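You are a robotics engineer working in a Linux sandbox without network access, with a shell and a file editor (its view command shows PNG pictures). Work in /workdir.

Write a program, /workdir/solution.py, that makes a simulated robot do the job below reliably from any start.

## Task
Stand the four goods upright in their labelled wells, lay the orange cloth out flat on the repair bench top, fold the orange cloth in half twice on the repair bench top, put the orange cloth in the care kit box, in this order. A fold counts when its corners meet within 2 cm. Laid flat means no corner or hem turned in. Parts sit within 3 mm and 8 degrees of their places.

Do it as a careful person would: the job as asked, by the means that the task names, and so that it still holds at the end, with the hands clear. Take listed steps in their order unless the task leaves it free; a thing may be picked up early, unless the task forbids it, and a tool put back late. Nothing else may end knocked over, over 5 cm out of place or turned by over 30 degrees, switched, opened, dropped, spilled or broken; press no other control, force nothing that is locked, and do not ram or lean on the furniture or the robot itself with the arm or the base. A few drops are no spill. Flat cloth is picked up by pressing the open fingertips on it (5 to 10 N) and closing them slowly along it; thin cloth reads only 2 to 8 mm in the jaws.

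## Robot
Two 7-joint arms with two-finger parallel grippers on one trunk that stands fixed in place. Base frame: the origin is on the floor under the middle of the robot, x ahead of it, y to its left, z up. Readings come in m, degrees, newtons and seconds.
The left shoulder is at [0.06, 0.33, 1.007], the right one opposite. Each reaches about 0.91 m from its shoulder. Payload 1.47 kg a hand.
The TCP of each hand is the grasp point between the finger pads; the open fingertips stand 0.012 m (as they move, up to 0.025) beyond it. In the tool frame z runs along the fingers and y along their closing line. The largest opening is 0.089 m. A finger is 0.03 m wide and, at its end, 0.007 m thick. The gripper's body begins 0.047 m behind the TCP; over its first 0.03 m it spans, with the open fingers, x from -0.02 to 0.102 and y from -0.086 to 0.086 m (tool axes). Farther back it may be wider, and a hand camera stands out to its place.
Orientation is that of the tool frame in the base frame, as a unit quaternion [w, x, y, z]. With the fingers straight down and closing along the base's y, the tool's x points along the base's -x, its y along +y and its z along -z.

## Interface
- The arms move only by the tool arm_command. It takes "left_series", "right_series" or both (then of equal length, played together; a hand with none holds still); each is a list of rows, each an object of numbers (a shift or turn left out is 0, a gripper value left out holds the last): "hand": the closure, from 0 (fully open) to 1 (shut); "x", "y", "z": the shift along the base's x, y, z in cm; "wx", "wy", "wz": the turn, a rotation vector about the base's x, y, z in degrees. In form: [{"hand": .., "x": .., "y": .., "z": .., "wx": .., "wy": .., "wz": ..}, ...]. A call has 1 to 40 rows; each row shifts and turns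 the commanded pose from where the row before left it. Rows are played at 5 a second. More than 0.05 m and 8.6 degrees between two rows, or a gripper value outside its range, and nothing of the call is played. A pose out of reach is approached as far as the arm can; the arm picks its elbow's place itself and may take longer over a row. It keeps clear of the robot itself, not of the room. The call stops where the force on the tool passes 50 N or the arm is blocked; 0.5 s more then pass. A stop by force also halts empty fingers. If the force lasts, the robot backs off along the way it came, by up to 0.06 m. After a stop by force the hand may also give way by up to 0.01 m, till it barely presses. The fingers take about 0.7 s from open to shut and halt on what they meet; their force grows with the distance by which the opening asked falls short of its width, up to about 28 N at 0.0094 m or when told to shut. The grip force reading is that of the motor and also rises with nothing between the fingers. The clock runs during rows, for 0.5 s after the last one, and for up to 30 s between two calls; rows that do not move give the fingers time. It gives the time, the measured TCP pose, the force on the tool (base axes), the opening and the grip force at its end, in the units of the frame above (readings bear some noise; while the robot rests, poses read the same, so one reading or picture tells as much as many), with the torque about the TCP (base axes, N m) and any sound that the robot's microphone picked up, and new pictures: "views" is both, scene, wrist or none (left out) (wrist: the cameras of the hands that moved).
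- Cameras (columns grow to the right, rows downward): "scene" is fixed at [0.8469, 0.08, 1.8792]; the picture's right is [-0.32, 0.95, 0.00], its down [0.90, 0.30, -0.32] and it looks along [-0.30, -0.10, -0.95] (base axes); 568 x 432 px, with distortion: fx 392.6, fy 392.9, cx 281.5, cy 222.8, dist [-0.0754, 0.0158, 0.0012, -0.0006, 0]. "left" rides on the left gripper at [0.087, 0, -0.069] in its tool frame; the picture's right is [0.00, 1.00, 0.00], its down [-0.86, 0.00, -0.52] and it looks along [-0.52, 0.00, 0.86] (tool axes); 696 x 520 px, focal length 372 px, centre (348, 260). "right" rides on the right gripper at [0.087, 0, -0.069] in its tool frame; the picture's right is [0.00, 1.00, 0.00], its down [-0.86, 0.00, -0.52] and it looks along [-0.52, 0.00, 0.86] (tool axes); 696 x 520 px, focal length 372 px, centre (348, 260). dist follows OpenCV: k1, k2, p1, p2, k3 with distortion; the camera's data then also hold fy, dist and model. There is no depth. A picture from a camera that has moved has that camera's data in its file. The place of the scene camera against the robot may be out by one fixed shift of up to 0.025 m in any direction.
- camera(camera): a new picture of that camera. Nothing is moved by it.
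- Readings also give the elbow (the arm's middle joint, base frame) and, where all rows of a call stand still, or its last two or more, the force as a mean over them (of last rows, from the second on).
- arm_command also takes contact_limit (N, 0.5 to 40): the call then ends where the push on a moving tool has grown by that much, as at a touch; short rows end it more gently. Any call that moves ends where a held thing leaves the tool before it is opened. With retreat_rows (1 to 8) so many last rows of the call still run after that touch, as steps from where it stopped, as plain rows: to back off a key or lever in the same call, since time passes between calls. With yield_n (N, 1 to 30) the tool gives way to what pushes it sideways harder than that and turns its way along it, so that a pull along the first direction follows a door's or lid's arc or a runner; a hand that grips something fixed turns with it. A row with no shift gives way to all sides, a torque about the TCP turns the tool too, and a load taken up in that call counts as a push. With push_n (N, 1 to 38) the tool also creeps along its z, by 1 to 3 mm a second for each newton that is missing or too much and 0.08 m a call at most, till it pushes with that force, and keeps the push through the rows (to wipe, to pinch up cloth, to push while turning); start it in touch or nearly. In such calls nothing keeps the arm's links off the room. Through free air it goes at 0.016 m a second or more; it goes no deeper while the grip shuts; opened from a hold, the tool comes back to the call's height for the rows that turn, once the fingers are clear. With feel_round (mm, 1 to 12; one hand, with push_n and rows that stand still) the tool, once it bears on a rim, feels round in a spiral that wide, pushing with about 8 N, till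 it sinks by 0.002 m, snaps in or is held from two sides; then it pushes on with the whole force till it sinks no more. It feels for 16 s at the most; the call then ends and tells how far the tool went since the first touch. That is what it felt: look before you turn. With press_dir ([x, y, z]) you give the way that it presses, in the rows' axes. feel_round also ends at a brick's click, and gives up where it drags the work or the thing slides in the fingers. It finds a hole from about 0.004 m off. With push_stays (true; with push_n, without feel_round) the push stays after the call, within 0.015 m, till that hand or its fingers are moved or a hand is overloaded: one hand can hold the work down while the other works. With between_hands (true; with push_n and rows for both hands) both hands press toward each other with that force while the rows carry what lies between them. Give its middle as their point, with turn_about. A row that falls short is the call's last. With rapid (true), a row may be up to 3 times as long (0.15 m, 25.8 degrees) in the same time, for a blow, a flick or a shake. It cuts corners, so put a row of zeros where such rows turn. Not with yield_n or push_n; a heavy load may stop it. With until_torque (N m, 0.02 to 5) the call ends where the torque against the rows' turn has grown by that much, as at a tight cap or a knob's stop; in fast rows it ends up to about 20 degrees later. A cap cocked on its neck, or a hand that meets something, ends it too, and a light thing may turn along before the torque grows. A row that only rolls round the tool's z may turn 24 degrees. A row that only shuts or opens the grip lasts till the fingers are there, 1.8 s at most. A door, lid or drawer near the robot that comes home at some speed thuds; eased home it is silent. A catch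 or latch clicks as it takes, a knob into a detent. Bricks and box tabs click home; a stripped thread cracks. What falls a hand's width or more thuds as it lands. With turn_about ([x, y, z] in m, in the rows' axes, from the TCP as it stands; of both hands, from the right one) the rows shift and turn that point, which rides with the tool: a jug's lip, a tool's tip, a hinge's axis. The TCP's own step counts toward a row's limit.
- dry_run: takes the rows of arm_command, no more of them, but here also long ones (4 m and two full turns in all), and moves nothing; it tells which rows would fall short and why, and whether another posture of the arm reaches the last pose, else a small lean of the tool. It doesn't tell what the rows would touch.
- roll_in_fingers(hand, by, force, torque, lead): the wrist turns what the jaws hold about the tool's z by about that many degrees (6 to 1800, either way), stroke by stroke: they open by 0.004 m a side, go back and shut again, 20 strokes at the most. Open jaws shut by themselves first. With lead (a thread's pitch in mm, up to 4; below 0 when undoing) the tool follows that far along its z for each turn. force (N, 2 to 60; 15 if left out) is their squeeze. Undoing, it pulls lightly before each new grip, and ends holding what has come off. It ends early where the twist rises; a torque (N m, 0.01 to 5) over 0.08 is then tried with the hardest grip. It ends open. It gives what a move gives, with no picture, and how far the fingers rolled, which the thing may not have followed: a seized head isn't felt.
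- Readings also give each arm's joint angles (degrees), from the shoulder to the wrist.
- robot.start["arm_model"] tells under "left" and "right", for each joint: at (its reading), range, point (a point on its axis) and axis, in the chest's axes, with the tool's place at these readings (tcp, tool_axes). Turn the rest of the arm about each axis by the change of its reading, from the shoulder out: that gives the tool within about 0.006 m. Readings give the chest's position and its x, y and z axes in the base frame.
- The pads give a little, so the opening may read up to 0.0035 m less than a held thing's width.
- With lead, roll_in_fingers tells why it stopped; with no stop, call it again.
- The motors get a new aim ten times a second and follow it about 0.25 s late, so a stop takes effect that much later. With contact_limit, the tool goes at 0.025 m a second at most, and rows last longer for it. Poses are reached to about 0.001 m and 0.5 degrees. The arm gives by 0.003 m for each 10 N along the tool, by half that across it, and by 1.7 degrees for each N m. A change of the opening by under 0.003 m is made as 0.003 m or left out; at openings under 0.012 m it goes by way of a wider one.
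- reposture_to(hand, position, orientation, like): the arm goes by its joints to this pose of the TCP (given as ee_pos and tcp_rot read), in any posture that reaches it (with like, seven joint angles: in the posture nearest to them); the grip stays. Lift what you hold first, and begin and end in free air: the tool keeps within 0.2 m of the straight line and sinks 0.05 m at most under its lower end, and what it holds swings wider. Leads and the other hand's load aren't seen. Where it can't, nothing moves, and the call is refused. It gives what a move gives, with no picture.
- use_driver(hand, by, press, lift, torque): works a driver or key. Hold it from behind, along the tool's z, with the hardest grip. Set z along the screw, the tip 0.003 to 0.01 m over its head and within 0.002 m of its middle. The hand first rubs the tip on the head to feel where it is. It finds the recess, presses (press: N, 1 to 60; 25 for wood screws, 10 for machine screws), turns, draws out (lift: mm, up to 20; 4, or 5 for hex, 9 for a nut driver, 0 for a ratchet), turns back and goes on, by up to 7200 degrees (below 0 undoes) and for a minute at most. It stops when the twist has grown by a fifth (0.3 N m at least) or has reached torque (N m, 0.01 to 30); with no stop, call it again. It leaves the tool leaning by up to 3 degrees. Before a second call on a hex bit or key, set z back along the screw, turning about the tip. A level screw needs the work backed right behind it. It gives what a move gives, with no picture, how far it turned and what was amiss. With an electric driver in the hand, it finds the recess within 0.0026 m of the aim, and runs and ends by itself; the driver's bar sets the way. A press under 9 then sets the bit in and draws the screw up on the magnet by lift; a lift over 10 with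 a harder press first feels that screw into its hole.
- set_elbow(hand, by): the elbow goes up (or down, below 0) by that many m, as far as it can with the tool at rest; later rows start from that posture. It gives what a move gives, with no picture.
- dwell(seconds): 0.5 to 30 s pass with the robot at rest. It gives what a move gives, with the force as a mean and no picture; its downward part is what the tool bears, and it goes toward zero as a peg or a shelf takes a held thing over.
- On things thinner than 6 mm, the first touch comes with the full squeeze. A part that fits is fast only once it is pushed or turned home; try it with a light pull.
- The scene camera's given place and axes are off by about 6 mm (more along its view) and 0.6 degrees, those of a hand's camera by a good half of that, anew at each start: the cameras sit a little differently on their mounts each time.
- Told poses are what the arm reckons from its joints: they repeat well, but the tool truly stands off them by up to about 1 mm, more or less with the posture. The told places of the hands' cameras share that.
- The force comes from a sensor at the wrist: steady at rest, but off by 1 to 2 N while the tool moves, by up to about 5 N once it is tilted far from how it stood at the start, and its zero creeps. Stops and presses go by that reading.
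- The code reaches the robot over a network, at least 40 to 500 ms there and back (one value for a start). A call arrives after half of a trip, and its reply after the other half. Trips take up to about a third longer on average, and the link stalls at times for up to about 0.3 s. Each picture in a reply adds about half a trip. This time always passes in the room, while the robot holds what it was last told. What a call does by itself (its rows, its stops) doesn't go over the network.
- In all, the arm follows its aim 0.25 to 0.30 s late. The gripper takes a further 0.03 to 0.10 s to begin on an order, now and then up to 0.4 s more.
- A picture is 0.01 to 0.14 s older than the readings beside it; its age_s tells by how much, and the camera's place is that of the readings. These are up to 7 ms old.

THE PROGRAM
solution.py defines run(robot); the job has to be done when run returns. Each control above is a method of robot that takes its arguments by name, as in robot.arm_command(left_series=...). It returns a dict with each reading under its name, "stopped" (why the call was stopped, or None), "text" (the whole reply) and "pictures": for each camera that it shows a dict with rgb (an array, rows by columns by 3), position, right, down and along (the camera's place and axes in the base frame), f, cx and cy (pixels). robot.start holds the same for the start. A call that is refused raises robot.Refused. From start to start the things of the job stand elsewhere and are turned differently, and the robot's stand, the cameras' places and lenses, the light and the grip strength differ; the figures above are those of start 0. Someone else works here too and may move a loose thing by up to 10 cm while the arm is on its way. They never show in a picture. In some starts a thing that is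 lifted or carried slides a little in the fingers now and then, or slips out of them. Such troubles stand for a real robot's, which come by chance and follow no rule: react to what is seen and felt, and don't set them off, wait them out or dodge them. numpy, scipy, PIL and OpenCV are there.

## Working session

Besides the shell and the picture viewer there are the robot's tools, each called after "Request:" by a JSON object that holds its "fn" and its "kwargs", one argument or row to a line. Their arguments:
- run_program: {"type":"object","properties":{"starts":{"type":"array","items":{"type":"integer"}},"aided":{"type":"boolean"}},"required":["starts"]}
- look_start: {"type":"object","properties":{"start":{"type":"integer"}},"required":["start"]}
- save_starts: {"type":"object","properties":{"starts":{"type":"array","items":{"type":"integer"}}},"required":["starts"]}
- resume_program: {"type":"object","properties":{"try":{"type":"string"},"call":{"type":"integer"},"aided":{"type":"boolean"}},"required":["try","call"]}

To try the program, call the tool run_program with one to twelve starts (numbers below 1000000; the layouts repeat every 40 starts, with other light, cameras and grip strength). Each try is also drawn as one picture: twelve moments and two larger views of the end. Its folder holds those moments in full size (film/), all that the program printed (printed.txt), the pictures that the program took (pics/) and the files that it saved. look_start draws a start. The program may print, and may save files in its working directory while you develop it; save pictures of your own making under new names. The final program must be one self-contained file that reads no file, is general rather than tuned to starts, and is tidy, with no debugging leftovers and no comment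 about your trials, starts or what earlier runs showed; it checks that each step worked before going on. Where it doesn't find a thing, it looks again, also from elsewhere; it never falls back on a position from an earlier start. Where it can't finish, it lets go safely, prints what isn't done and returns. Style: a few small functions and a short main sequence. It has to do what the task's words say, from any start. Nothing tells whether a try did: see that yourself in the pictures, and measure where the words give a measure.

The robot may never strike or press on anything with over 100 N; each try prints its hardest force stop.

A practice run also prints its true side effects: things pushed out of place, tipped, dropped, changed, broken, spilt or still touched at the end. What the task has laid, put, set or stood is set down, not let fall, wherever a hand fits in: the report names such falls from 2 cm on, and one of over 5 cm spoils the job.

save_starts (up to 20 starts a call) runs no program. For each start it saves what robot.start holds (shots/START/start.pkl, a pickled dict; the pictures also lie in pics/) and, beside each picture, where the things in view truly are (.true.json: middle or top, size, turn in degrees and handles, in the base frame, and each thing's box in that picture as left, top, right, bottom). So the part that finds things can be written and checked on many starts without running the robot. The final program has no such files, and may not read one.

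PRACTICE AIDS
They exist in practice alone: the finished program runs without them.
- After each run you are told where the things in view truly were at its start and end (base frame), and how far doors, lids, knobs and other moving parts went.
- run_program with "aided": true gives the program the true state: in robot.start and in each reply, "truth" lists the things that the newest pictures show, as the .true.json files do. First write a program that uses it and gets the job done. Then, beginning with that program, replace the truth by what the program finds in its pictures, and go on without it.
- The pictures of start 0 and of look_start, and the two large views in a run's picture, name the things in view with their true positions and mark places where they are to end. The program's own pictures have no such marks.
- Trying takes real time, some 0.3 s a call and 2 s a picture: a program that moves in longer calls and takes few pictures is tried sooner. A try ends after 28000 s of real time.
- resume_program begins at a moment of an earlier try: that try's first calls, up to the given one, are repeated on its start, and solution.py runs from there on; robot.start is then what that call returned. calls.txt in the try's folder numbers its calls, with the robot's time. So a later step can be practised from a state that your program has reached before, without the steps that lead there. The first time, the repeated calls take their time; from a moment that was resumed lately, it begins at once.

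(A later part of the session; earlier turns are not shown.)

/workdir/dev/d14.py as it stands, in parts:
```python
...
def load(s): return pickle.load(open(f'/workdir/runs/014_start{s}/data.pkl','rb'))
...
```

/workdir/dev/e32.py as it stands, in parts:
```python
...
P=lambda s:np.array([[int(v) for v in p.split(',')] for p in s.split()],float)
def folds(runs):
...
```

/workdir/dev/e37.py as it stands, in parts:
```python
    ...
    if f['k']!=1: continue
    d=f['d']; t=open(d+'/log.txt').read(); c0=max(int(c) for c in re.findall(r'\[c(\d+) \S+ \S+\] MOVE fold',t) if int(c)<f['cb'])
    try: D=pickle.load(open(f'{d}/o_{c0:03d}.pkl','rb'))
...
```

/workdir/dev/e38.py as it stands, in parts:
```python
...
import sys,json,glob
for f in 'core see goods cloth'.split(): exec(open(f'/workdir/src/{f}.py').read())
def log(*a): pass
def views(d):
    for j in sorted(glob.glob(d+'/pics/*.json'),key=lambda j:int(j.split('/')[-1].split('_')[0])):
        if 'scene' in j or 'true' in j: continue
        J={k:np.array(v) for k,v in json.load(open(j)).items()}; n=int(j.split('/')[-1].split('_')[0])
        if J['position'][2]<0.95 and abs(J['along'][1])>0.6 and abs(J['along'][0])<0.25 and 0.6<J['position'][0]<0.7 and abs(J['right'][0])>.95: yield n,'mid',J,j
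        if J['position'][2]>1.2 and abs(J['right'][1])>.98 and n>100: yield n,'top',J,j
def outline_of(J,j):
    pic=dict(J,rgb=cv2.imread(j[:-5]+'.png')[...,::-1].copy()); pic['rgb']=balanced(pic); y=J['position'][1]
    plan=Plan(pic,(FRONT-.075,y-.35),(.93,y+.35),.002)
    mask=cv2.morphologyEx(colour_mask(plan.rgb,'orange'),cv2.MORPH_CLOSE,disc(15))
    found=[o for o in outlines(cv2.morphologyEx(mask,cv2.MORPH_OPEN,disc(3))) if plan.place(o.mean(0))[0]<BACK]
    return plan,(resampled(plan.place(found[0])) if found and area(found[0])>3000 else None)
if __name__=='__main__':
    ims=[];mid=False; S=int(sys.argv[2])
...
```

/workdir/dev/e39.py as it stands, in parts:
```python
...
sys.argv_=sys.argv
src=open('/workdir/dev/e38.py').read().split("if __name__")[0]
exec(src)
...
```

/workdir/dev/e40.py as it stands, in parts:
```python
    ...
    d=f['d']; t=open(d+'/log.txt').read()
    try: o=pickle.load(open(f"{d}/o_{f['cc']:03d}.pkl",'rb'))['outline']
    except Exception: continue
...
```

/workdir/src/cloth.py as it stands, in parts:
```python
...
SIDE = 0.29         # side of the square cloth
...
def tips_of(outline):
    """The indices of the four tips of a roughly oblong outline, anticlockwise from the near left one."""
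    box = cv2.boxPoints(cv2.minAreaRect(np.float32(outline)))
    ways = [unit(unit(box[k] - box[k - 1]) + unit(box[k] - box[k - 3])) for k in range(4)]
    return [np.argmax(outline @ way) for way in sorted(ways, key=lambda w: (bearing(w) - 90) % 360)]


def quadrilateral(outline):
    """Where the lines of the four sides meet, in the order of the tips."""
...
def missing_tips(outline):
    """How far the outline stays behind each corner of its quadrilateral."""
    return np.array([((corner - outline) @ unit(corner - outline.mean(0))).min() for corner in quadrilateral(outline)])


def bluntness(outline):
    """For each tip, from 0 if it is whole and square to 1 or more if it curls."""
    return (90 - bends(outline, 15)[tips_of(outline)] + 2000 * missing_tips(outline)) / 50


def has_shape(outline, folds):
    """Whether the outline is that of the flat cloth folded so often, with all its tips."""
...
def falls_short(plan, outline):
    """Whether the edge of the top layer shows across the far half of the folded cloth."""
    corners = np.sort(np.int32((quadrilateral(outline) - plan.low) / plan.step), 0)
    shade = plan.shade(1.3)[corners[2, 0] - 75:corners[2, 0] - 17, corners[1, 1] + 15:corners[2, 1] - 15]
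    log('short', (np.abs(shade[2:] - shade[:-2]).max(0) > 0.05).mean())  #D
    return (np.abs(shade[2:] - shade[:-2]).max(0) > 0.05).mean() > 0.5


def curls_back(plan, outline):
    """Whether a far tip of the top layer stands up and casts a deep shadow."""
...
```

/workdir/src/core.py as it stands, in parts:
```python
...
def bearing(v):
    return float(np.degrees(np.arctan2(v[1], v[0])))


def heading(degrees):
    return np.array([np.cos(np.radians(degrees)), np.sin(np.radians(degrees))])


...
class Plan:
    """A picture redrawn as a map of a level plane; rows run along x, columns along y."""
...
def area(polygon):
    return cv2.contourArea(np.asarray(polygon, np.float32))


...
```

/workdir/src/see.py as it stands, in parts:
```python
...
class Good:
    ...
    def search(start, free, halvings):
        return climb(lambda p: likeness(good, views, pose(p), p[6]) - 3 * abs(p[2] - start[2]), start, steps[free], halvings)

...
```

```bash
cd /workdir && awk '$2>135 && $2<300' runs/046_start151/calls.txt | awk '{printf "%s:%s:%s ", $1,$2,substr($4,1,3)}'; echo; python3 - <<'EOF'
import glob,json,cv2,numpy as np
d='runs/046_start151'
T={int(l.split()[0]):float(l.split()[1]) for l in open(d+'/calls.txt')}
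ims=[]
for j in sorted(glob.glob(d+'/pics/*.json'),key=lambda j:int(j.split('/')[-1].split('_')[0])):
    n=int(j.split('/')[-1].split('_')[0])
    if 'true' in j or not 140<T.get(n,0)<300: continue
    J=json.load(open(j)); im=cv2.resize(cv2.imread(j[:-5]+'.png'),(348,260),interpolation=cv2.INTER_AREA)
    cv2.putText(im,'%d %.0fs %s'%(n,T[n],j.split('_')[-1][0]),(2,14),0,.5,(0,255,0)); ims.append(im)
ims=ims[:20]; ims+=[0*ims[0]]*(-len(ims)%5)
cv2.imwrite('v/a.png',np.vstack([np.hstack(ims[i:i+5]) for i in range(0,len(ims),5)]))
EOF
sed -n 95,300p src/core.py
```

```text
55:136.8:arm 56:136.9:cam 57:138.3:arm 58:140.7:arm 59:142.0:arm 60:143.8:arm 61:147.1:arm 62:147.1:cam 63:150.3:arm 64:150.4:cam 65:153.5:arm 66:159.8:rep 67:163.8:arm 68:163.9:cam 69:167.4:arm 70:167.5:cam 71:172.8:arm 72:176.7:rep 73:181.4:arm 74:186.5:arm 75:188.0:arm 76:190.9:arm 77:192.3:arm 78:194.2:arm 79:198.0:arm 80:200.6:arm 81:200.7:cam 82:203.5:arm 83:206.6:arm 84:206.7:cam 85:209.2:arm 86:209.2:cam 87:212.2:arm 88:212.3:cam 89:216.2:arm 90:216.3:cam 91:220.6:arm 92:220.7:cam 93:224.2:arm 94:224.3:cam 95:227.3:arm 96:227.4:cam 97:230.1:arm 98:232.3:rep 99:235.1:arm 100:235.2:cam 101:238.6:arm 102:238.7:cam 103:241.8:arm 104:241.9:cam 105:245.2:arm 106:245.3:cam 107:248.2:arm 108:251.1:arm 109:251.2:cam 110:254.5:arm 111:254.6:cam 112:257.7:arm 113:257.8:cam 114:261.1:arm 115:261.2:cam 116:264.2:arm 117:266.5:arm 118:266.6:cam 119:270.7:arm 120:270.8:cam 121:275.3:arm 122:275.4:cam 123:278.4:arm 124:278.4:cam 125:281.0:arm 126:281.1:cam 127:284.0:arm 128:284.1:cam 129:286.6:arm 130:290.4:rep 131:293.8:arm 132:294.1:cam 133:297.3:arm 134:297.4:cam 135:299.9:arm 
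        s = 1 + r * (k1 + r * (k2 + r * k3))
        x, y = x * s + 2 * p1 * x * y + p2 * (r + 2 * x * x), y * s + p1 * (r + 2 * y * y) + 2 * p2 * x * y
    return np.stack([pic['cx'] + pic['f'] * x, pic['cy'] + pic.get('fy', pic['f']) * y], -1)


def remounted(pic, error):
    """The picture with its camera shifted along its own axes and rolled about its view."""
    axes = np.array([pic['right'], pic['down'], pic['along']]).T
    right, down, _ = (axes @ turn(UP * error[3])).T
    return dict(pic, position=pic['position'] + axes @ error[:3], right=right, down=down)


class Plan:
    """A picture redrawn as a map of a level plane; rows run along x, columns along y."""

    def __init__(self, pic, low, high, height=0.0, step=0.001):
        self.low, self.step = np.array(low, float), step
        x, y = np.meshgrid(np.arange(low[0], high[0], step), np.arange(low[1], high[1], step), indexing='ij')
        self.uv = project(pic, np.stack([x, y, np.full_like(x, BENCH_Z + height)], -1)).astype(np.float32)
        self.rgb = self.redraw(pic['rgb'])

    def redraw(self, image):
        return cv2.remap(image, self.uv[..., 0], self.uv[..., 1], cv2.INTER_LINEAR)

    def shade(self, blur):
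        return cv2.GaussianBlur(np.log1p(np.float32(self.rgb[..., 1])), (0, 0), blur)

    def place(self, pixels):
        return self.low + np.asarray(pixels, float)[..., ::-1] * self.step


def balanced(pic):
    """The picture without its colour cast, judged by the dark grey of the bench top."""
    seen = Plan(pic, (0.5, -0.6), (0.85, 0.7), step=0.005).rgb.reshape(-1, 3).astype(float)
    seen = seen[seen.min(1) > 15]
    if len(seen) < 500:
        return pic['rgb']
    grey = seen[seen.max(1) <= np.percentile(seen.max(1), 30)]
    gain = np.clip([1.015, 1, 1.09] / np.median(grey / grey[:, 1:2], 0), 0.88, 1.12)
    return np.clip(pic['rgb'] * np.where(pic['rgb'] < 250, gain, 1), 0, 255).astype(np.uint8)


def colour_mask(rgb, name):
    """Where the picture has that colour. Glare shifts warm hues to yellow, but keeps their ratio of blue to green."""
    rgb = cv2.GaussianBlur(rgb.astype(np.float32) / 255, (0, 0), 0.7)
    hue, saturation, value = cv2.split(cv2.cvtColor(rgb, cv2.COLOR_RGB2HSV))
    pale, glare = rgb[..., 2] / (rgb[..., 1] + 1e-6), value > 0.95
    amid_orange = cv2.blur(np.float32((abs(hue - 22) < 14) & (saturation > 0.47)), (61, 61)) > 0.05
    low, high, test = {
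        'orange': (8, 31 + 31 * glare, np.where(glare, pale < 0.66, (saturation > 0.47) & (value > 0.2))),
        'yellow': (43, 66, pale < np.where(amid_orange, 0.4, 0.58)),
        'wood': (30, 62, (pale > 0.62) & (saturation > 0.13) & (value > 0.35)),
        'red': (-14, 14, saturation > 0.4),
        'green': (100, 170, saturation > 0.3),
        'blue': (178, 226, (saturation > 0.42) & (value > 0.22))}[name]
    return (((hue - low) % 360 < high - low) & (value > 0.14) & test).astype(np.uint8)


def disc(size):
    return cv2.getStructuringElement(cv2.MORPH_ELLIPSE, (size, size))


def outlines(mask):
    found = cv2.findContours(mask, cv2.RETR_EXTERNAL, cv2.CHAIN_APPROX_NONE)[0]
    return [c[:, 0] for c in sorted(found, key=cv2.contourArea, reverse=True)]


def area(polygon):
    return cv2.contourArea(np.asarray(polygon, np.float32))


# ---------------------------------------------------------------- arms

class Rig:
    """The robot with its newest readings, moved by absolute poses."""

    def __init__(self, robot):
        self.robot, self.last = robot, robot.start
        chest = np.array(robot.start['chest position'])
        self.shoulder = {h: chest + robot.start['arm_model'][h]['point'][0] for h in HANDS}
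        self.rest = {h: (self.shoulder[h] + [0.35, 0.13 * SIGN[h], 0.05], attitude(0, (5, 0))) for h in HANDS}
        self.mount = {h: np.zeros(4) for h in HANDS}
        self.closure = dict.fromkeys(HANDS, 0)

    def check_time(self):
        if self.last['time_s'] - self.robot.start['time_s'] > PATIENCE:
            raise Trouble('it takes too long')

    def pose(self, hand):
        w, x, y, z = self.last[hand + '_tcp_rot']
        return np.array(self.last[hand + '_ee_pos']), Rot.from_quat([x, y, z, w]).as_matrix()

    def tip(self, hand):
        position, axes = self.pose(hand)
        return position + TIP * axes[:, 2]

    def yaw(self, hand):
        return self.unwound(hand, *self.pose(hand))[3]

    def twist(self, hand):
        return np.abs(self.last[hand + '_joint angles'][:5:2]).max()

    def opening(self, hand):
        return self.last[hand + '_opening']

    def holds(self, hand):
        return self.closure[hand] == 1 and self.opening(hand) > 0.0005

    def force(self, hand):
        return np.array(self.last[hand + '_ft_force'])

    def azimuth(self, hand, point):
        return bearing(np.asarray(point)[:2] - self.shoulder[hand][:2])

    def stretch(self, hand, position, axes):
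        """How far the arm is extended in this pose; 1 is straight."""
        wrist = position - 0.247 * axes[:, 2] - self.shoulder[hand]
        along = wrist @ axes[:, 2]
        return np.hypot(along, np.linalg.norm(wrist - along * axes[:, 2]) - 0.076) / 0.649

    def reaching(self, hand, tip, yaw, lean=(0.0, 0.0), limit=0.97):
        """The pose with the fingertips at `tip`, leaning outward no more than the arm's reach demands."""
        outward = heading(self.azimuth(hand, tip))
        for extra in range(62):
            axes = attitude(yaw, np.asarray(lean) + extra * outward)
            position = tip - TIP * axes[:, 2]
            if self.stretch(hand, position, axes) < limit:
                break
        return position, axes

    def unwound(self, hand, position, axes):
        """A pose as x, y, z, yaw, lean; between two of these the last joint never crosses its stop."""
        yaw, lean = yaw_and_lean(axes)
        ahead = self.azimuth(hand, position - 0.247 * axes[:, 2])
        return np.r_[position, ahead + wrap(yaw - ahead), lean]

    def command(self, series, **options):
        self.last = self.robot.arm_command(**{h + '_series': rows for h, rows in series.items()}, **options)
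        self.closure.update({h: row['hand'] for h, rows in series.items() for row in rows if 'hand' in row})
        trace(self, series, options)  #D
        return self.last['stopped']

    def rows(self, paths, step):
        """Rows that take each hand through its poses, all hands in step, easing in and out."""
        knots = {h: np.array([self.unwound(h, *p) for p in [self.pose(h), *poses]]) for h, poses in paths.items()}
        legs = np.array([np.diff(k, axis=0) for k in knots.values()])
        cost = np.maximum(np.linalg.norm(legs[..., :3], axis=2) / step,
                          np.linalg.norm(legs[..., 3:], axis=2) / 7.0).max(0) + 1e-6
        marks = np.r_[0, np.cumsum(cost)]
        pace = np.r_[0.3, 0.7, np.ones(int(np.ceil(marks[-1] - 2))), 0.7, 0.3] if marks[-1] > 1 else np.ones(2)
        times = np.r_[0, np.cumsum(pace)] / pace.sum() * marks[-1]
        series = {}
        for hand, k in knots.items():
            way = np.stack([np.interp(times, marks, column) for column in k.T], 1)
            axes = Rot.from_matrix([attitude(w[3], w[4:]) for w in way])
            steps = np.c_[100 * np.diff(way[:, :3], axis=0), (axes[1:] * axes[:-1].inv()).as_rotvec(degrees=True)]
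            series[hand] = steps
        parts = np.ceil(np.max([np.linalg.norm(s[:, 3:], axis=1) for s in series.values()], 0) / 8.5 + 1e-9).astype(int)
        return {h: [dict(zip(('x', 'y', 'z', 'wx', 'wy', 'wz'), map(float, row)))
                    for row in np.repeat(s / parts[:, None], parts, 0)] for h, s in series.items()}

    def move(self, paths, step=0.045, opening=None, slack=0.012, **options):
        """Takes each hand in `paths` through its list of poses; tells whether a touch that was asked for ended it."""
        series = self.rows(paths, step)
        if opening is not None:
            for rows in series.values():
                rows[0]['hand'] = closure(opening)
        for first in range(0, max(map(len, series.values())), 40):
            stopped = self.command({h: rows[first:first + 40] for h, rows in series.items()}, **options)
            if stopped and 'as was asked' in stopped:
                return True
            if stopped:
                raise Trouble(stopped)
        if any(np.linalg.norm(self.pose(h)[0] - poses[-1][0]) > slack for h, poses in paths.items()):
            raise Trouble('a pose is out of reach')
        return False

    def view(self, hand, xy, height, yaw, lean=0, opening=OPEN):
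        """A picture with the fingertips at a height over a place, leaning toward the camera's side."""
        self.park(OTHER[hand])
        self.move({hand: [self.reaching(hand, above(xy, height), yaw, lean * heading(yaw))]}, opening=opening, slack=0.1)
        return self.picture(hand)

    def raised(self, hand, pose, height):
        """The pose with its fingertips at least that high."""
        tip = pose[0] + TIP * pose[1][:, 2]
        return self.reaching(hand, above(tip, max(height, tip[2] - BENCH_Z)), *yaw_and_lean(pose[1]))

    def shift(self, hand, by, **options):
        position, axes = self.pose(hand)
        return self.move({hand: [(position + by, axes)]}, **options)

    def park(self, *hands):
        away = [h for h in hands if np.linalg.norm(self.pose(h)[0] - self.rest[h][0]) > 0.01]
        if away:
            self.move({h: [self.raised(h, self.pose(h), 0.14), self.rest[h]] for h in away}, slack=np.inf)
        for hand in away:
            if self.twist(hand) > 45:
                self.untwist(hand)

    def untwist(self, hand):
        """Goes to the rest pose with the camera on the far side and the joints in the middle of their range."""
        position, axes = self.rest[hand]
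        x, y, z, w = Rot.from_matrix(axes).as_quat()
        with suppress(self.robot.Refused):
            self.last = self.robot.reposture_to(hand=hand, position=position.tolist(), orientation=[w, x, y, z],
```

View /workdir/v/a.png

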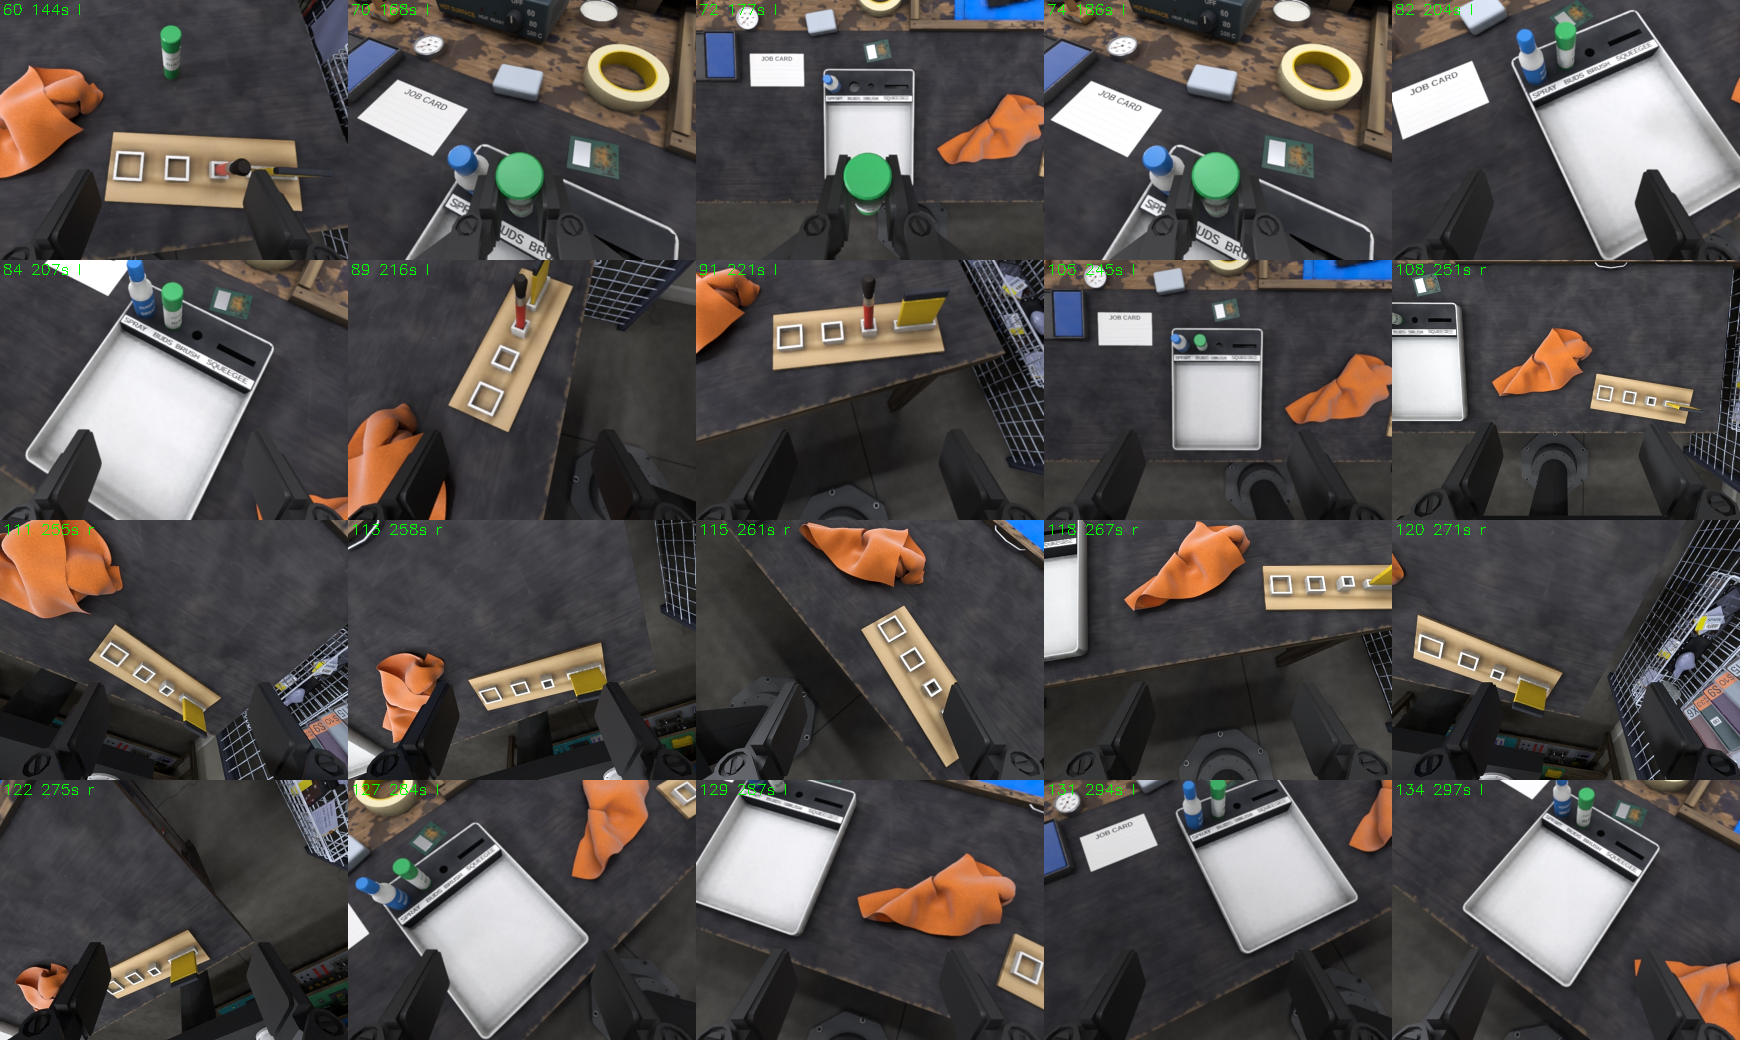

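```bash
cd /workdir && cat > dev/e42.py <<'EOF'
import sys
exec(open('/workdir/dev/e38.py').read().split("if __name__")[0])
rows=[]
for d in sys.argv[1:]:
    V=[v for v in views(d) if v[1]=='mid' or abs(v[2]['position'][1]+.03)<.17]
    mids=[i for i,v in enumerate(V) if v[1]=='mid' and V[i-1][1]=='top']
    a,b=mids[-2:]
    nxt=lambda i:next(v for v in V[i:] if v[1]=='top')
    ims=[]
    for n,k,J,j in [V[a-3],V[a-2],V[a-1],nxt(a),nxt(b)]:
        plan,o=outline_of(J,j); c=np.int32(((o.max(0)+o.min(0))/2-plan.low)*1000)
        im=cv2.getRectSubPix(plan.rgb,(350,340),(int(c[1]),int(c[0])))
        cv2.putText(im,'%s %d '%(d[-3:],n)+' '.join('%d'%round(10*b) for b in bluntness(o)),(2,11),0,.4,(0,255,0)); ims.append(im)
    rows.append(np.hstack(ims))
cv2.imwrite('v/a.png',np.vstack(rows)[...,::-1])
EOF
python3 dev/e42.py runs/046_start146 runs/046_start147 runs/046_start149 runs/046_start152
```

```text
(no output)
```

View /workdir/v/a.png

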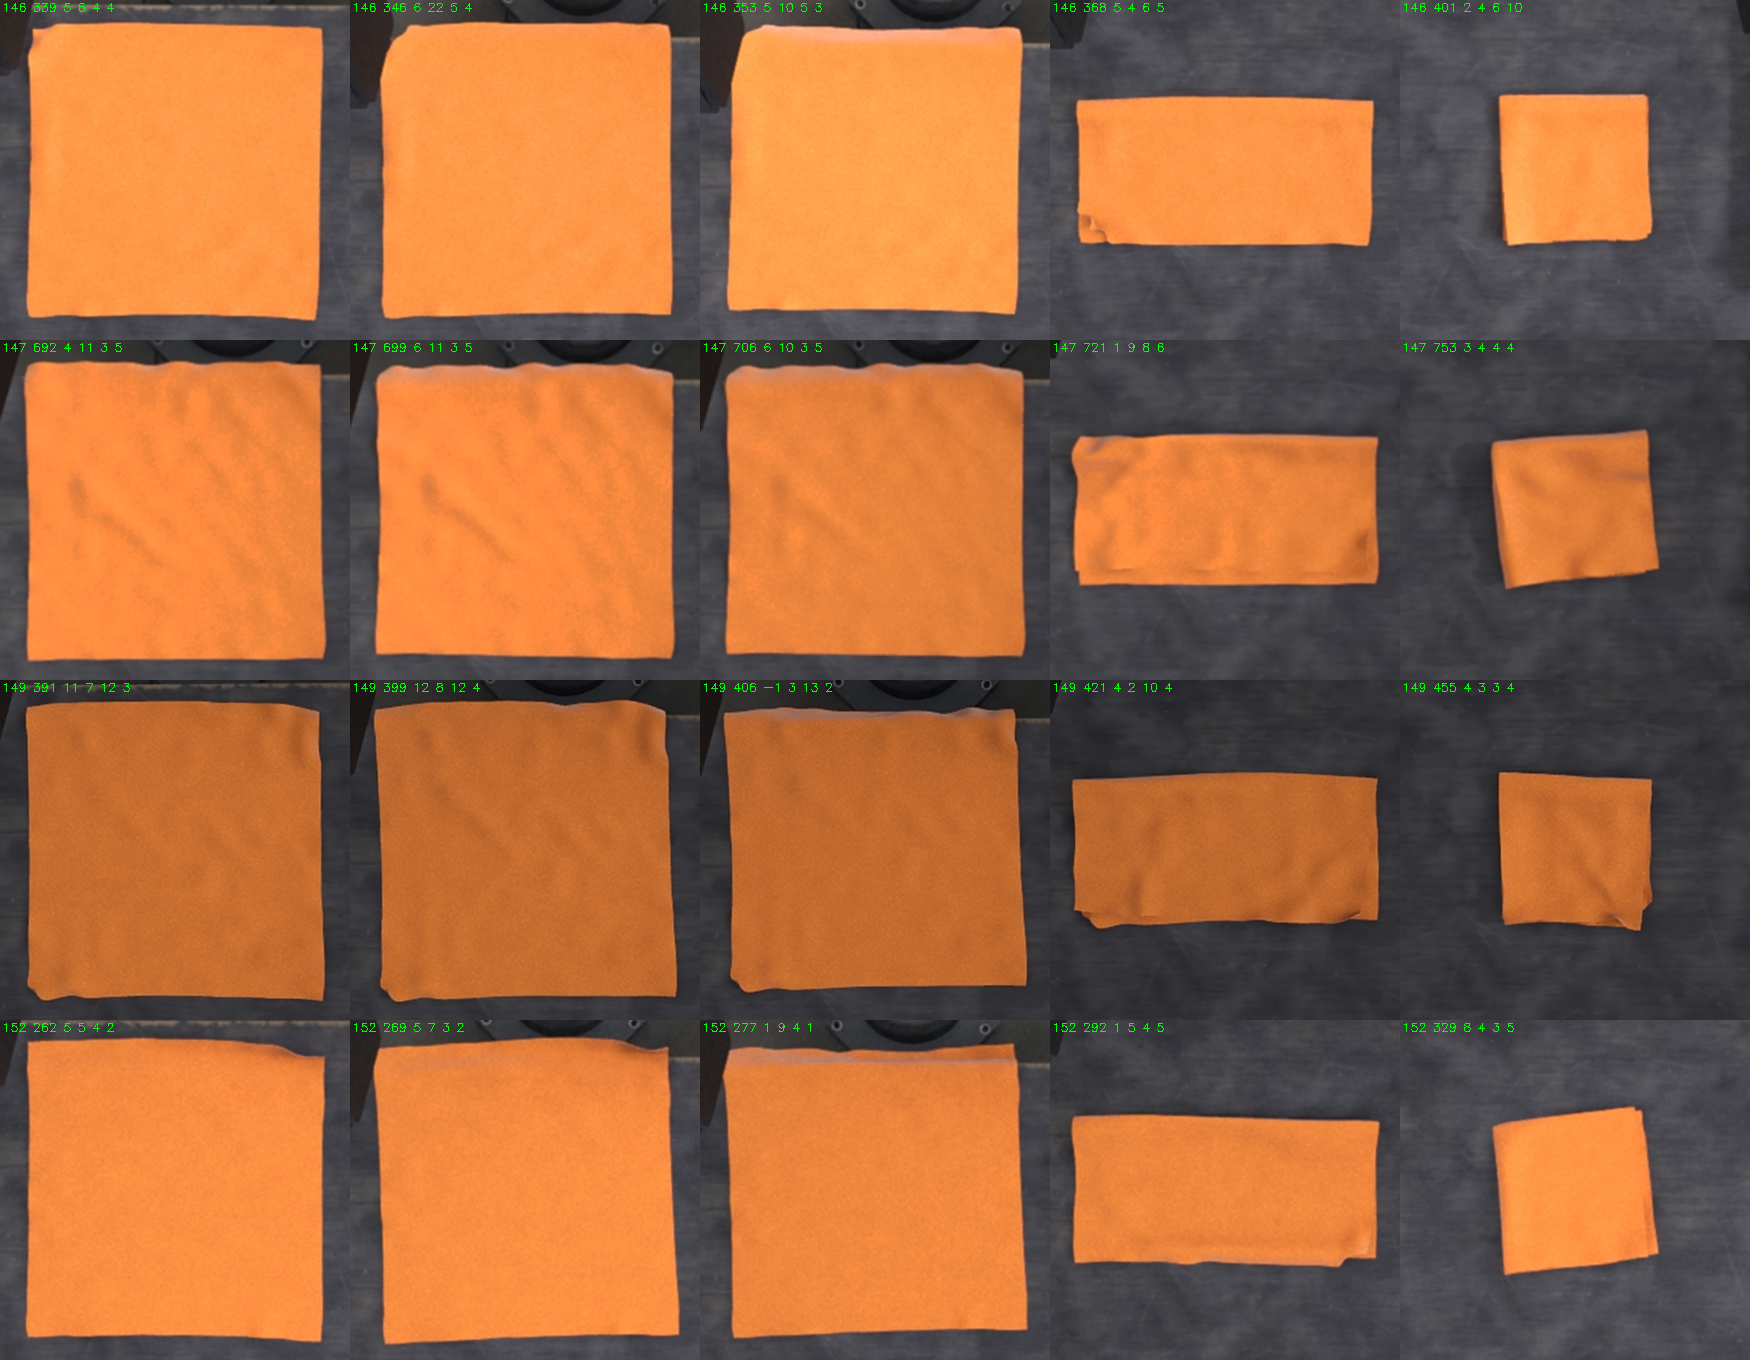

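```bash
cd /workdir && nproc && cat > dev/e43.py <<'EOF'
import sys,pickle,re; sys.path.insert(0,'dev')
from e32 import folds,P
exec(open('/workdir/dev/e38.py').read().split("if __name__")[0])
from multiprocessing import Pool
END={133:13,135:23,136:15,137:27,138:5,139:18.5,140:8,141:13,142:10,143:14,144:10,145:13,146:20.2,147:25,148:12,149:24,150:8,152:28,153:14,154:9}
def one(d):
    out=[]
    V=list(views(d)); F=[]
    for i,v in enumerate(V):
        if v[1]=='mid' and i+1<len(V) and V[i+1][1]=='top':
            plan,o=outline_of(*V[i+1][2:])
            if o is not None: plan.uv=None; F.append((V[i+1][0],1 if area(o)>.4*SIDE**2 else 2,plan.rgb,plan.low,o))
    run=d[5:8]; s=int(d.split('start')[1])
    if run<'045':
        T=[f for f in folds([run]) if f['d']==d]
        if len(T)!=len(F): return []
        t=open(d+'/log.txt').read(); C=P(re.findall(r'\] cloth true (.*) open',t)[-1]); end=np.linalg.norm(C[:,None]-C,axis=2).max()
    else: T=[None]*len(F); end=END.get(s,-1)
    for i,(f,t) in enumerate(zip(F,T)):
        g=(-1,-1)
        if t is not None and f[1]==1:
            C=t['C']; left=C[:,1]>C[:,1].mean()
            if left.sum()==2: g=[np.linalg.norm(np.diff(C[m],axis=0)) for m in (~left,left)]
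        out.append(dict(name='%s/%d'%(run,s),n=f[0],k=f[1],rgb=f[2],low=f[3],o=f[4],g=g,end=end if i>=len(F)-2 and end<80 else -1))
    return out
cv2.setNumThreads(1)
D=[d for r in '039 040 041 042 043 044 045 046'.split() for d in sorted(glob.glob(f'runs/{r}_*'))]
def safe(d):
    try: return one(d)
    except Exception as e: print(d,e); return []
with Pool(4) as p: R=sum(p.map(safe,D),[])
pickle.dump(R,open('/tmp/F.pkl','wb')); print(len(R),sum(r['k']==1 for r in R))
EOF
time python3 dev/e43.py
cat > dev/e44.py <<'EOF'
import pickle
exec(open('/workdir/dev/e38.py').read().split("if __name__")[0])
LOG=[]
def log(*a): LOG.append(a)
R=[r for r in pickle.load(open('/tmp/F.pkl','rb')) if r['k']==1]
ims=[]
for r in sorted(R,key=lambda r:(r['end'],max(r['g']))):
    plan=Plan.__new__(Plan); plan.rgb,plan.low,plan.step=r['rgb'],r['low'],.001; o=r['o']; LOG.clear()
    s=has_shape(o,1); falls_short(plan,o); curls_back(plan,o); m=1000*missing_tips(o); t=tips_of(o); q=quadrilateral(o)
    far=np.roll(o,-t[2],0)[8:(t[3]-t[2])%len(o)-8]; dev=1000*(far-q[2])@heading(bearing(q[3]-q[2])-90)
    print('%8s e%3d g%3d%3d %s ex%3d%3d dm%5.1f dark %.2f sh %.2f wav%4.1f bl%3d'%(r['name'],r['end'],*r['g'],'S' if s else '-',*LOG[0][3],m[2:].max()-m[:2].min(),max(LOG[2][1]),LOG[1][1],np.ptp(dev),10*bluntness(o)[2:].max()))
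EOF
python3 dev/e44.py
```

```text
2
runs/043_start119 list index out of range
runs/041_start87 list index out of range
runs/044_start128 list index out of range
runs/040_start78 list index out of range
runs/041_start91 list index out of range
runs/041_start93 list index out of range
runs/041_start94 list index out of range
runs/041_start95 list index out of range
73 38
 045/134 e -1 g -1 -1 S ex  2 12 dm  4.2 dark 0.09 sh 0.00 wav 7.9 bl  5
 045/135 e -1 g -1 -1 S ex  1 12 dm  5.3 dark 0.59 sh 0.00 wav 9.8 bl  6
 045/135 e -1 g -1 -1 S ex  1 12 dm  6.3 dark 0.30 sh 0.00 wav 6.8 bl  8
 045/135 e -1 g -1 -1 S ex  3 12 dm  3.3 dark 0.10 sh 0.00 wav 3.0 bl  4
 045/137 e -1 g -1 -1 S ex  0  8 dm  9.0 dark 0.14 sh 0.00 wav11.6 bl 13
 044/130 e -1 g  2  1 S ex  5 10 dm  0.4 dark 0.06 sh 0.00 wav 3.5 bl  4
 044/132 e -1 g  3 10 S ex  5 12 dm  4.5 dark 0.18 sh 0.00 wav 2.0 bl  7
 044/132 e -1 g 21 17 S ex  3  9 dm  5.6 dark 0.13 sh 0.00 wav 6.0 bl 10
 045/138 e  5 g -1 -1 S ex  5  9 dm  3.6 dark 0.06 sh 0.00 wav 5.1 bl  5
 045/140 e  8 g -1 -1 S ex  2  9 dm  1.2 dark 0.22 sh 0.00 wav 3.3 bl  3
 046/150 e  8 g -1 -1 S ex  3  8 dm  1.5 dark 0.24 sh 0.00 wav 6.3 bl  4
 046/154 e  9 g -1 -1 S ex  4  8 dm  1.9 dark 0.06 sh 0.00 wav 3.2 bl  3
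 045/142 e 10 g -1 -1 - ex  5 13 dm  2.7 dark 0.08 sh 0.00 wav 4.1 bl  6
 045/144 e 10 g -1 -1 S ex  5 10 dm  1.0 dark 0.19 sh 0.00 wav 3.0 bl  5
 044/124 e 11 g  5 12 S ex  0  4 dm  4.6 dark 0.25 sh 0.00 wav 4.0 bl  6
 046/148 e 12 g -1 -1 S ex  5 10 dm  2.0 dark 0.10 sh 0.00 wav 4.3 bl  5
 044/131 e 12 g  4  9 S ex  3 12 dm  5.1 dark 0.26 sh 0.00 wav 3.0 bl  6
 045/133 e 13 g -1 -1 S ex  2  7 dm  1.9 dark 0.06 sh 0.00 wav 7.2 bl  4
 045/141 e 13 g -1 -1 S ex  5 11 dm  0.9 dark 0.04 sh 0.00 wav 3.7 bl  3
 046/145 e 13 g -1 -1 S ex  3 10 dm  1.9 dark 0.21 sh 0.07 wav 5.7 bl  7
 045/143 e 14 g -1 -1 S ex  4  9 dm  1.3 dark 0.05 sh 0.00 wav 3.4 bl  5
 046/153 e 14 g -1 -1 S ex  4 10 dm  1.5 dark 0.09 sh 0.00 wav 3.3 bl  8
 044/122 e 14 g  8  4 S ex  4 12 dm -0.3 dark 0.04 sh 0.00 wav 4.0 bl  5
 044/129 e 14 g  3  1 - ex  7 13 dm -0.5 dark 0.10 sh 0.00 wav 3.5 bl  4
 045/136 e 15 g -1 -1 S ex  0  5 dm  0.0 dark 0.04 sh 0.00 wav 4.3 bl  4
 044/125 e 16 g  7  8 S ex  4 11 dm  1.3 dark 0.08 sh 0.00 wav 4.4 bl  6
 044/123 e 16 g  6  1 S ex  5  9 dm  0.5 dark 0.07 sh 0.00 wav 3.6 bl  4
 045/139 e 18 g -1 -1 S ex  3  8 dm  1.9 dark 0.11 sh 0.00 wav 6.0 bl  4
 046/146 e 20 g -1 -1 S ex  3  4 dm  2.7 dark 0.29 sh 0.00 wav 3.0 bl  5
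 044/127 e 20 g 10 18 S ex  3 10 dm  0.6 dark 0.19 sh 0.15 wav 3.5 bl  3
 045/135 e 23 g -1 -1 S ex  4  8 dm  7.2 dark 0.20 sh 0.05 wav 8.9 bl  5
 046/149 e 24 g -1 -1 - ex  4 15 dm  7.0 dark 0.32 sh 0.00 wav14.5 bl 10
 044/126 e 24 g 15 13 S ex  4  9 dm  9.4 dark 0.13 sh 0.00 wav 2.2 bl  9
 046/147 e 25 g -1 -1 S ex  4 13 dm  7.4 dark 0.17 sh 0.00 wav 1.4 bl  7
 045/137 e 27 g -1 -1 S ex  0  7 dm  3.2 dark 0.11 sh 0.00 wav11.2 bl  6
 046/152 e 28 g -1 -1 S ex  2 13 dm  8.3 dark 0.11 sh 0.00 wav 9.1 bl  5
 044/121 e 34 g 19 16 S ex  3  3 dm  7.9 dark 0.18 sh 0.00 wav 4.5 bl 12
 044/130 e 36 g 18 16 S ex  1 10 dm  5.9 dark 0.32 sh 0.00 wav 3.3 bl  6
real	0m5.683s
user	0m7.685s
sys	0m1.564s
```

```bash
cd /workdir && cat > dev/e45.py <<'EOF'
import sys,pickle,re; sys.path.insert(0,'dev')
from e32 import folds,P
for f in 'core see cloth'.split(): exec(open(f'src/{f}.py').read())
def log(*a): pass
F=list(folds(sys.argv[1:])); R=[]
for i,f in enumerate(F):
    if f['k']!=1: continue
    d=f['d']; t=open(d+'/log.txt').read()
    try: o=pickle.load(open(f"{d}/o_{f['cc']:03d}.pkl",'rb'))['outline']
    except Exception: continue
    C=f['C']; left=C[:,1]>C[:,1].mean()
    if left.sum()!=2: continue
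    g=max(np.linalg.norm(np.diff(C[m],axis=0)) for m in (left,~left))
    g2=end=-1
    if i+1<len(F) and F[i+1]['d']==d and F[i+1]['k']==2:
        C=F[i+1]['C']; g2=np.linalg.norm(C[:,None]-C,axis=2).max()
        if i+2>=len(F) or F[i+2]['d']!=d:
            C=P(re.findall(r'\] cloth true (.*) open',t)[-1]); end=np.linalg.norm(C[:,None]-C,axis=2).max()
    c0=max(int(c) for c in re.findall(r'\[c(\d+) \S+ \S+\] MOVE fold',t) if int(c)<f['cb'])
    b=re.search(r'\[c%d \S+ \S+\] blunt (\d+) (\[.*?\]) (\[.*?\])'%c0,t)
    m=1000*missing_tips(o); tt=tips_of(o); q=quadrilateral(o)
    far=np.roll(o,-tt[2],0)[8:(tt[3]-tt[2])%len(o)-8]; dev=1000*(far-q[2])@heading(bearing(q[3]-q[2])-90)
    R.append((max(end if end<80 else -1,g2),'%7s g%3d%3d%4d dm%5.1f fm%4.1f wav%5.1f bl%3d | %s'%(d[5:].replace('_start','/'),g,g2,end,m[2:].max()-m[:2].min(),m[2:].max(),np.ptp(dev),10*bluntness(o)[2:].max(),b and (b[1],np.int32(10*np.array(eval(b[2])+eval(b[3]))).tolist()))))
for r in sorted(R): print(r[1])
EOF
python3 dev/e45.py 039 040 041 042 043 044
```

```text
 040/82 g 12 -1  -1 dm  1.1 fm 2.2 wav  3.6 bl  4 | None
 041/85 g 15 -1  -1 dm -1.4 fm 0.2 wav  5.4 bl  2 | ('2', [12, 1, 9, 4, 5, 0])
043/110 g 10 -1  -1 dm  2.4 fm 4.7 wav  3.4 bl  4 | ('2', [5, 3, 3, 9, 0, 3])
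043/116 g  8 -1  -1 dm  1.8 fm 3.5 wav  3.0 bl  5 | ('2', [1, 3, 6, 4, 5, 4])
044/130 g  2 -1  -1 dm  0.5 fm 2.5 wav  3.2 bl  4 | ('2', [3, 2, 2, 3, 1, 2])
044/132 g 10 -1  -1 dm  3.8 fm 5.8 wav  2.2 bl  7 | ('2', [7, 4, 6, 8, 4, 3])
 041/86 g  7  6 412 dm  1.6 fm 3.2 wav  3.2 bl  4 | ('2', [0, 2, 4, 2, 3, 1])
 040/73 g  3  5   7 dm  1.1 fm 3.0 wav  3.6 bl  6 | None
 041/96 g  6  7   7 dm  4.9 fm 5.0 wav  3.4 bl  6 | ('2', [1, 4, 5, 3, 5, 8])
 042/98 g  5  8   8 dm  3.6 fm 5.0 wav  3.9 bl  8 | ('2', [3, 4, 4, 5, 0, 6])
 042/97 g  8  9   7 dm  0.4 fm 2.6 wav  2.7 bl  3 | ('3', [1, 1, 4, 3, 2, 7])
042/105 g  5  9  10 dm -1.2 fm 1.9 wav  4.2 bl  4 | ('2', [1, 3, 5, 4, 2, 3])
042/108 g 11 10  10 dm  3.1 fm 4.7 wav  3.8 bl  6 | ('2', [4, 2, 2, 4, 4, 1])
 039/32 g 10 11  11 dm -0.3 fm 0.1 wav  5.1 bl  2 | None
 039/33 g  9 11  10 dm  5.1 fm 4.0 wav  4.1 bl  6 | None
 041/88 g  9 11  11 dm -1.9 fm 1.4 wav  4.9 bl  2 | ('2', [0, 1, 3, 7, -9, 7])
043/111 g  5 11  10 dm  1.9 fm 3.6 wav  5.6 bl  3 | ('2', [2, 0, 4, 2, 1, 3])
042/101 g  8  6  11 dm  0.2 fm 1.6 wav  4.3 bl  5 | ('2', [3, 0, 3, 5, 1, 1])
 040/79 g  5  8  12 dm -1.5 fm 1.2 wav  5.8 bl  5 | None
043/117 g  9  6  12 dm  2.6 fm 2.9 wav  2.9 bl  5 | ('2', [3, 2, 3, 5, 8, 3])
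043/115 g  2  8  12 dm  2.0 fm 4.5 wav  5.1 bl  7 | ('2', [1, 6, 5, 2, 6, 4])
 039/35 g  4 11  12 dm  1.1 fm 3.1 wav  3.6 bl  5 | None
 039/38 g  8  9  12 dm  3.6 fm 2.1 wav  4.6 bl  4 | None
 039/36 g 18 13  10 dm  0.7 fm 2.1 wav  5.7 bl  4 | None
044/131 g  9 13  12 dm  4.0 fm 3.2 wav  2.6 bl  6 | ('2', [9, 12, 6, 3, 1, 2])
043/113 g  9 11  13 dm  1.3 fm 3.4 wav  3.0 bl  5 | ('2', [4, 2, 5, 5, 3, 8])
043/120 g 12 10  13 dm  1.2 fm 3.4 wav  4.7 bl  7 | ('5', [2, 5, 6, 8, 1, 9])
044/122 g  8 12  14 dm -0.2 fm 1.0 wav  3.3 bl  4 | ('5', [0, 3, 3, 5, 1, 3])
044/129 g  3  8  14 dm  0.3 fm 2.1 wav  2.6 bl  4 | ('2', [4, 0, 2, 4, 3, 1])
042/103 g  9 14  13 dm  2.2 fm 3.2 wav  3.9 bl  5 | ('2', [3, 3, 2, 3, 7, 3])
 042/99 g  9 10  14 dm  1.5 fm 2.8 wav  4.7 bl  6 | ('2', [-3, 7, 8, 4, 7, 4])
043/114 g 15  8  15 dm  4.1 fm 2.7 wav  4.5 bl  4 | ('2', [0, 2, 4, 2, 4, 4])
 040/83 g  6 15  10 dm  4.4 fm 5.6 wav  3.0 bl  8 | None
043/109 g 11 11  15 dm  1.8 fm 4.4 wav  4.6 bl  6 | ('2', [5, 1, 2, 5, 3, 2])
 039/26 g 14 13  16 dm  1.5 fm 3.9 wav  4.8 bl  5 | None
042/105 g  8 16  -1 dm  6.0 fm 4.7 wav  3.3 bl  6 | ('3', [2, 2, 2, 4, 3, 6])
042/106 g  9 16  13 dm  2.0 fm 2.6 wav  5.8 bl  6 | ('2', [6, 4, 2, 9, 1, 3])
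043/112 g  3  7  16 dm -0.4 fm 1.4 wav  4.3 bl  3 | ('2', [2, 1, 2, 8, 3, 0])
 041/89 g 13 16  13 dm  1.7 fm 2.6 wav  3.2 bl  5 | ('3', [0, 1, 1, 3, 5, 4])
 039/39 g 24 13  16 dm  2.6 fm 4.1 wav  4.0 bl  4 | None
044/123 g  6  8  16 dm  0.7 fm 2.5 wav  3.3 bl  5 | ('2', [1, 3, 2, 4, 1, 5])
 039/27 g 19 14  17 dm  6.2 fm 2.6 wav  6.1 bl  4 | None
 040/74 g 12 17  14 dm  6.4 fm 5.0 wav  4.0 bl  8 | None
043/118 g  2 14  17 dm  6.3 fm 4.0 wav  3.0 bl  8 | ('2', [5, 1, 1, 0, 5, 4])
044/125 g  8 17  16 dm -0.4 fm 2.6 wav  4.0 bl  5 | ('3', [0, 5, 4, 8, 2, 2])
042/104 g 17 14  17 dm  8.9 fm 7.6 wav 10.9 bl  8 | ('6', [3, 14, 13, 6, 1, 3])
042/107 g  5 14  18 dm  1.1 fm 3.1 wav  3.0 bl  4 | ('2', [0, 7, 5, 1, 0, 1])
 041/90 g 12 18  11 dm  2.9 fm 4.5 wav  4.1 bl  7 | ('2', [1, 5, 6, 2, 6, 6])
 039/37 g  5 11  18 dm  4.9 fm 3.4 wav  3.2 bl  7 | None
043/116 g  5 19 275 dm  7.7 fm 4.1 wav  2.0 bl  8 | ('2', [5, 2, 3, 2, 6, 2])
 040/81 g 11 17  19 dm -0.8 fm 1.4 wav  3.0 bl  3 | None
044/124 g 12 19  11 dm  4.7 fm 4.8 wav  4.2 bl  6 | ('3', [1, 8, 8, 7, 2, 6])
043/110 g 19 19 309 dm  2.2 fm 3.0 wav  9.9 bl  5 | ('2', [7, 2, 5, 9, 0, 1])
 039/24 g 21 20  19 dm  7.2 fm 6.2 wav 12.2 bl  8 | None
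 039/28 g 16 20 204 dm  7.2 fm 5.8 wav  3.1 bl 11 | None
044/127 g 18 16  20 dm  1.8 fm 2.1 wav  3.1 bl  3 | ('2', [3, 0, 1, 3, 1, 4])
 040/84 g 22 24  22 dm  1.1 fm 1.8 wav  4.6 bl  7 | None
044/126 g 15 23  24 dm  8.0 fm 6.3 wav  2.3 bl 10 | ('2', [0, 7, 7, 3, 6, 9])
 041/92 g 18 24  22 dm  0.6 fm 1.7 wav  4.8 bl  3 | ('2', [6, 1, 1, 3, 0, 1])
044/132 g 21 24  -1 dm  6.8 fm 5.9 wav  7.0 bl  9 | ('5', [7, 4, 5, 5, 12, 3])
042/102 g  8 24  25 dm  2.7 fm 2.2 wav  4.1 bl  3 | ('2', [0, 5, 6, 3, 8, 1])
043/118 g 10 25  -1 dm  6.6 fm 4.7 wav  7.4 bl  6 | ('2', [0, 1, 1, 2, 1, 7])
044/121 g 19 27  34 dm  8.1 fm 5.5 wav  5.1 bl 12 | ('7', [2, 6, 5, 1, 3, 12])
044/130 g 18 32  36 dm  5.4 fm 4.1 wav  3.7 bl  5 | ('2', [4, 2, 5, 4, 5, 0])
042/100 g 31 41 416 dm 17.8 fm16.5 wav 10.6 bl 15 | ('3', [3, 5, 4, 4, 11, 3])
```

```bash
cd /workdir && python3 dev/e38.py runs/046_start147 145 b && python3 dev/e38.py runs/046_start148 145 c && python3 -c "
import cv2,numpy as np
cv2.imwrite('v/b.png',np.vstack([cv2.imread('v/b.png'),cv2.imread('v/c.png')]))"
```

```text
(no output)
```

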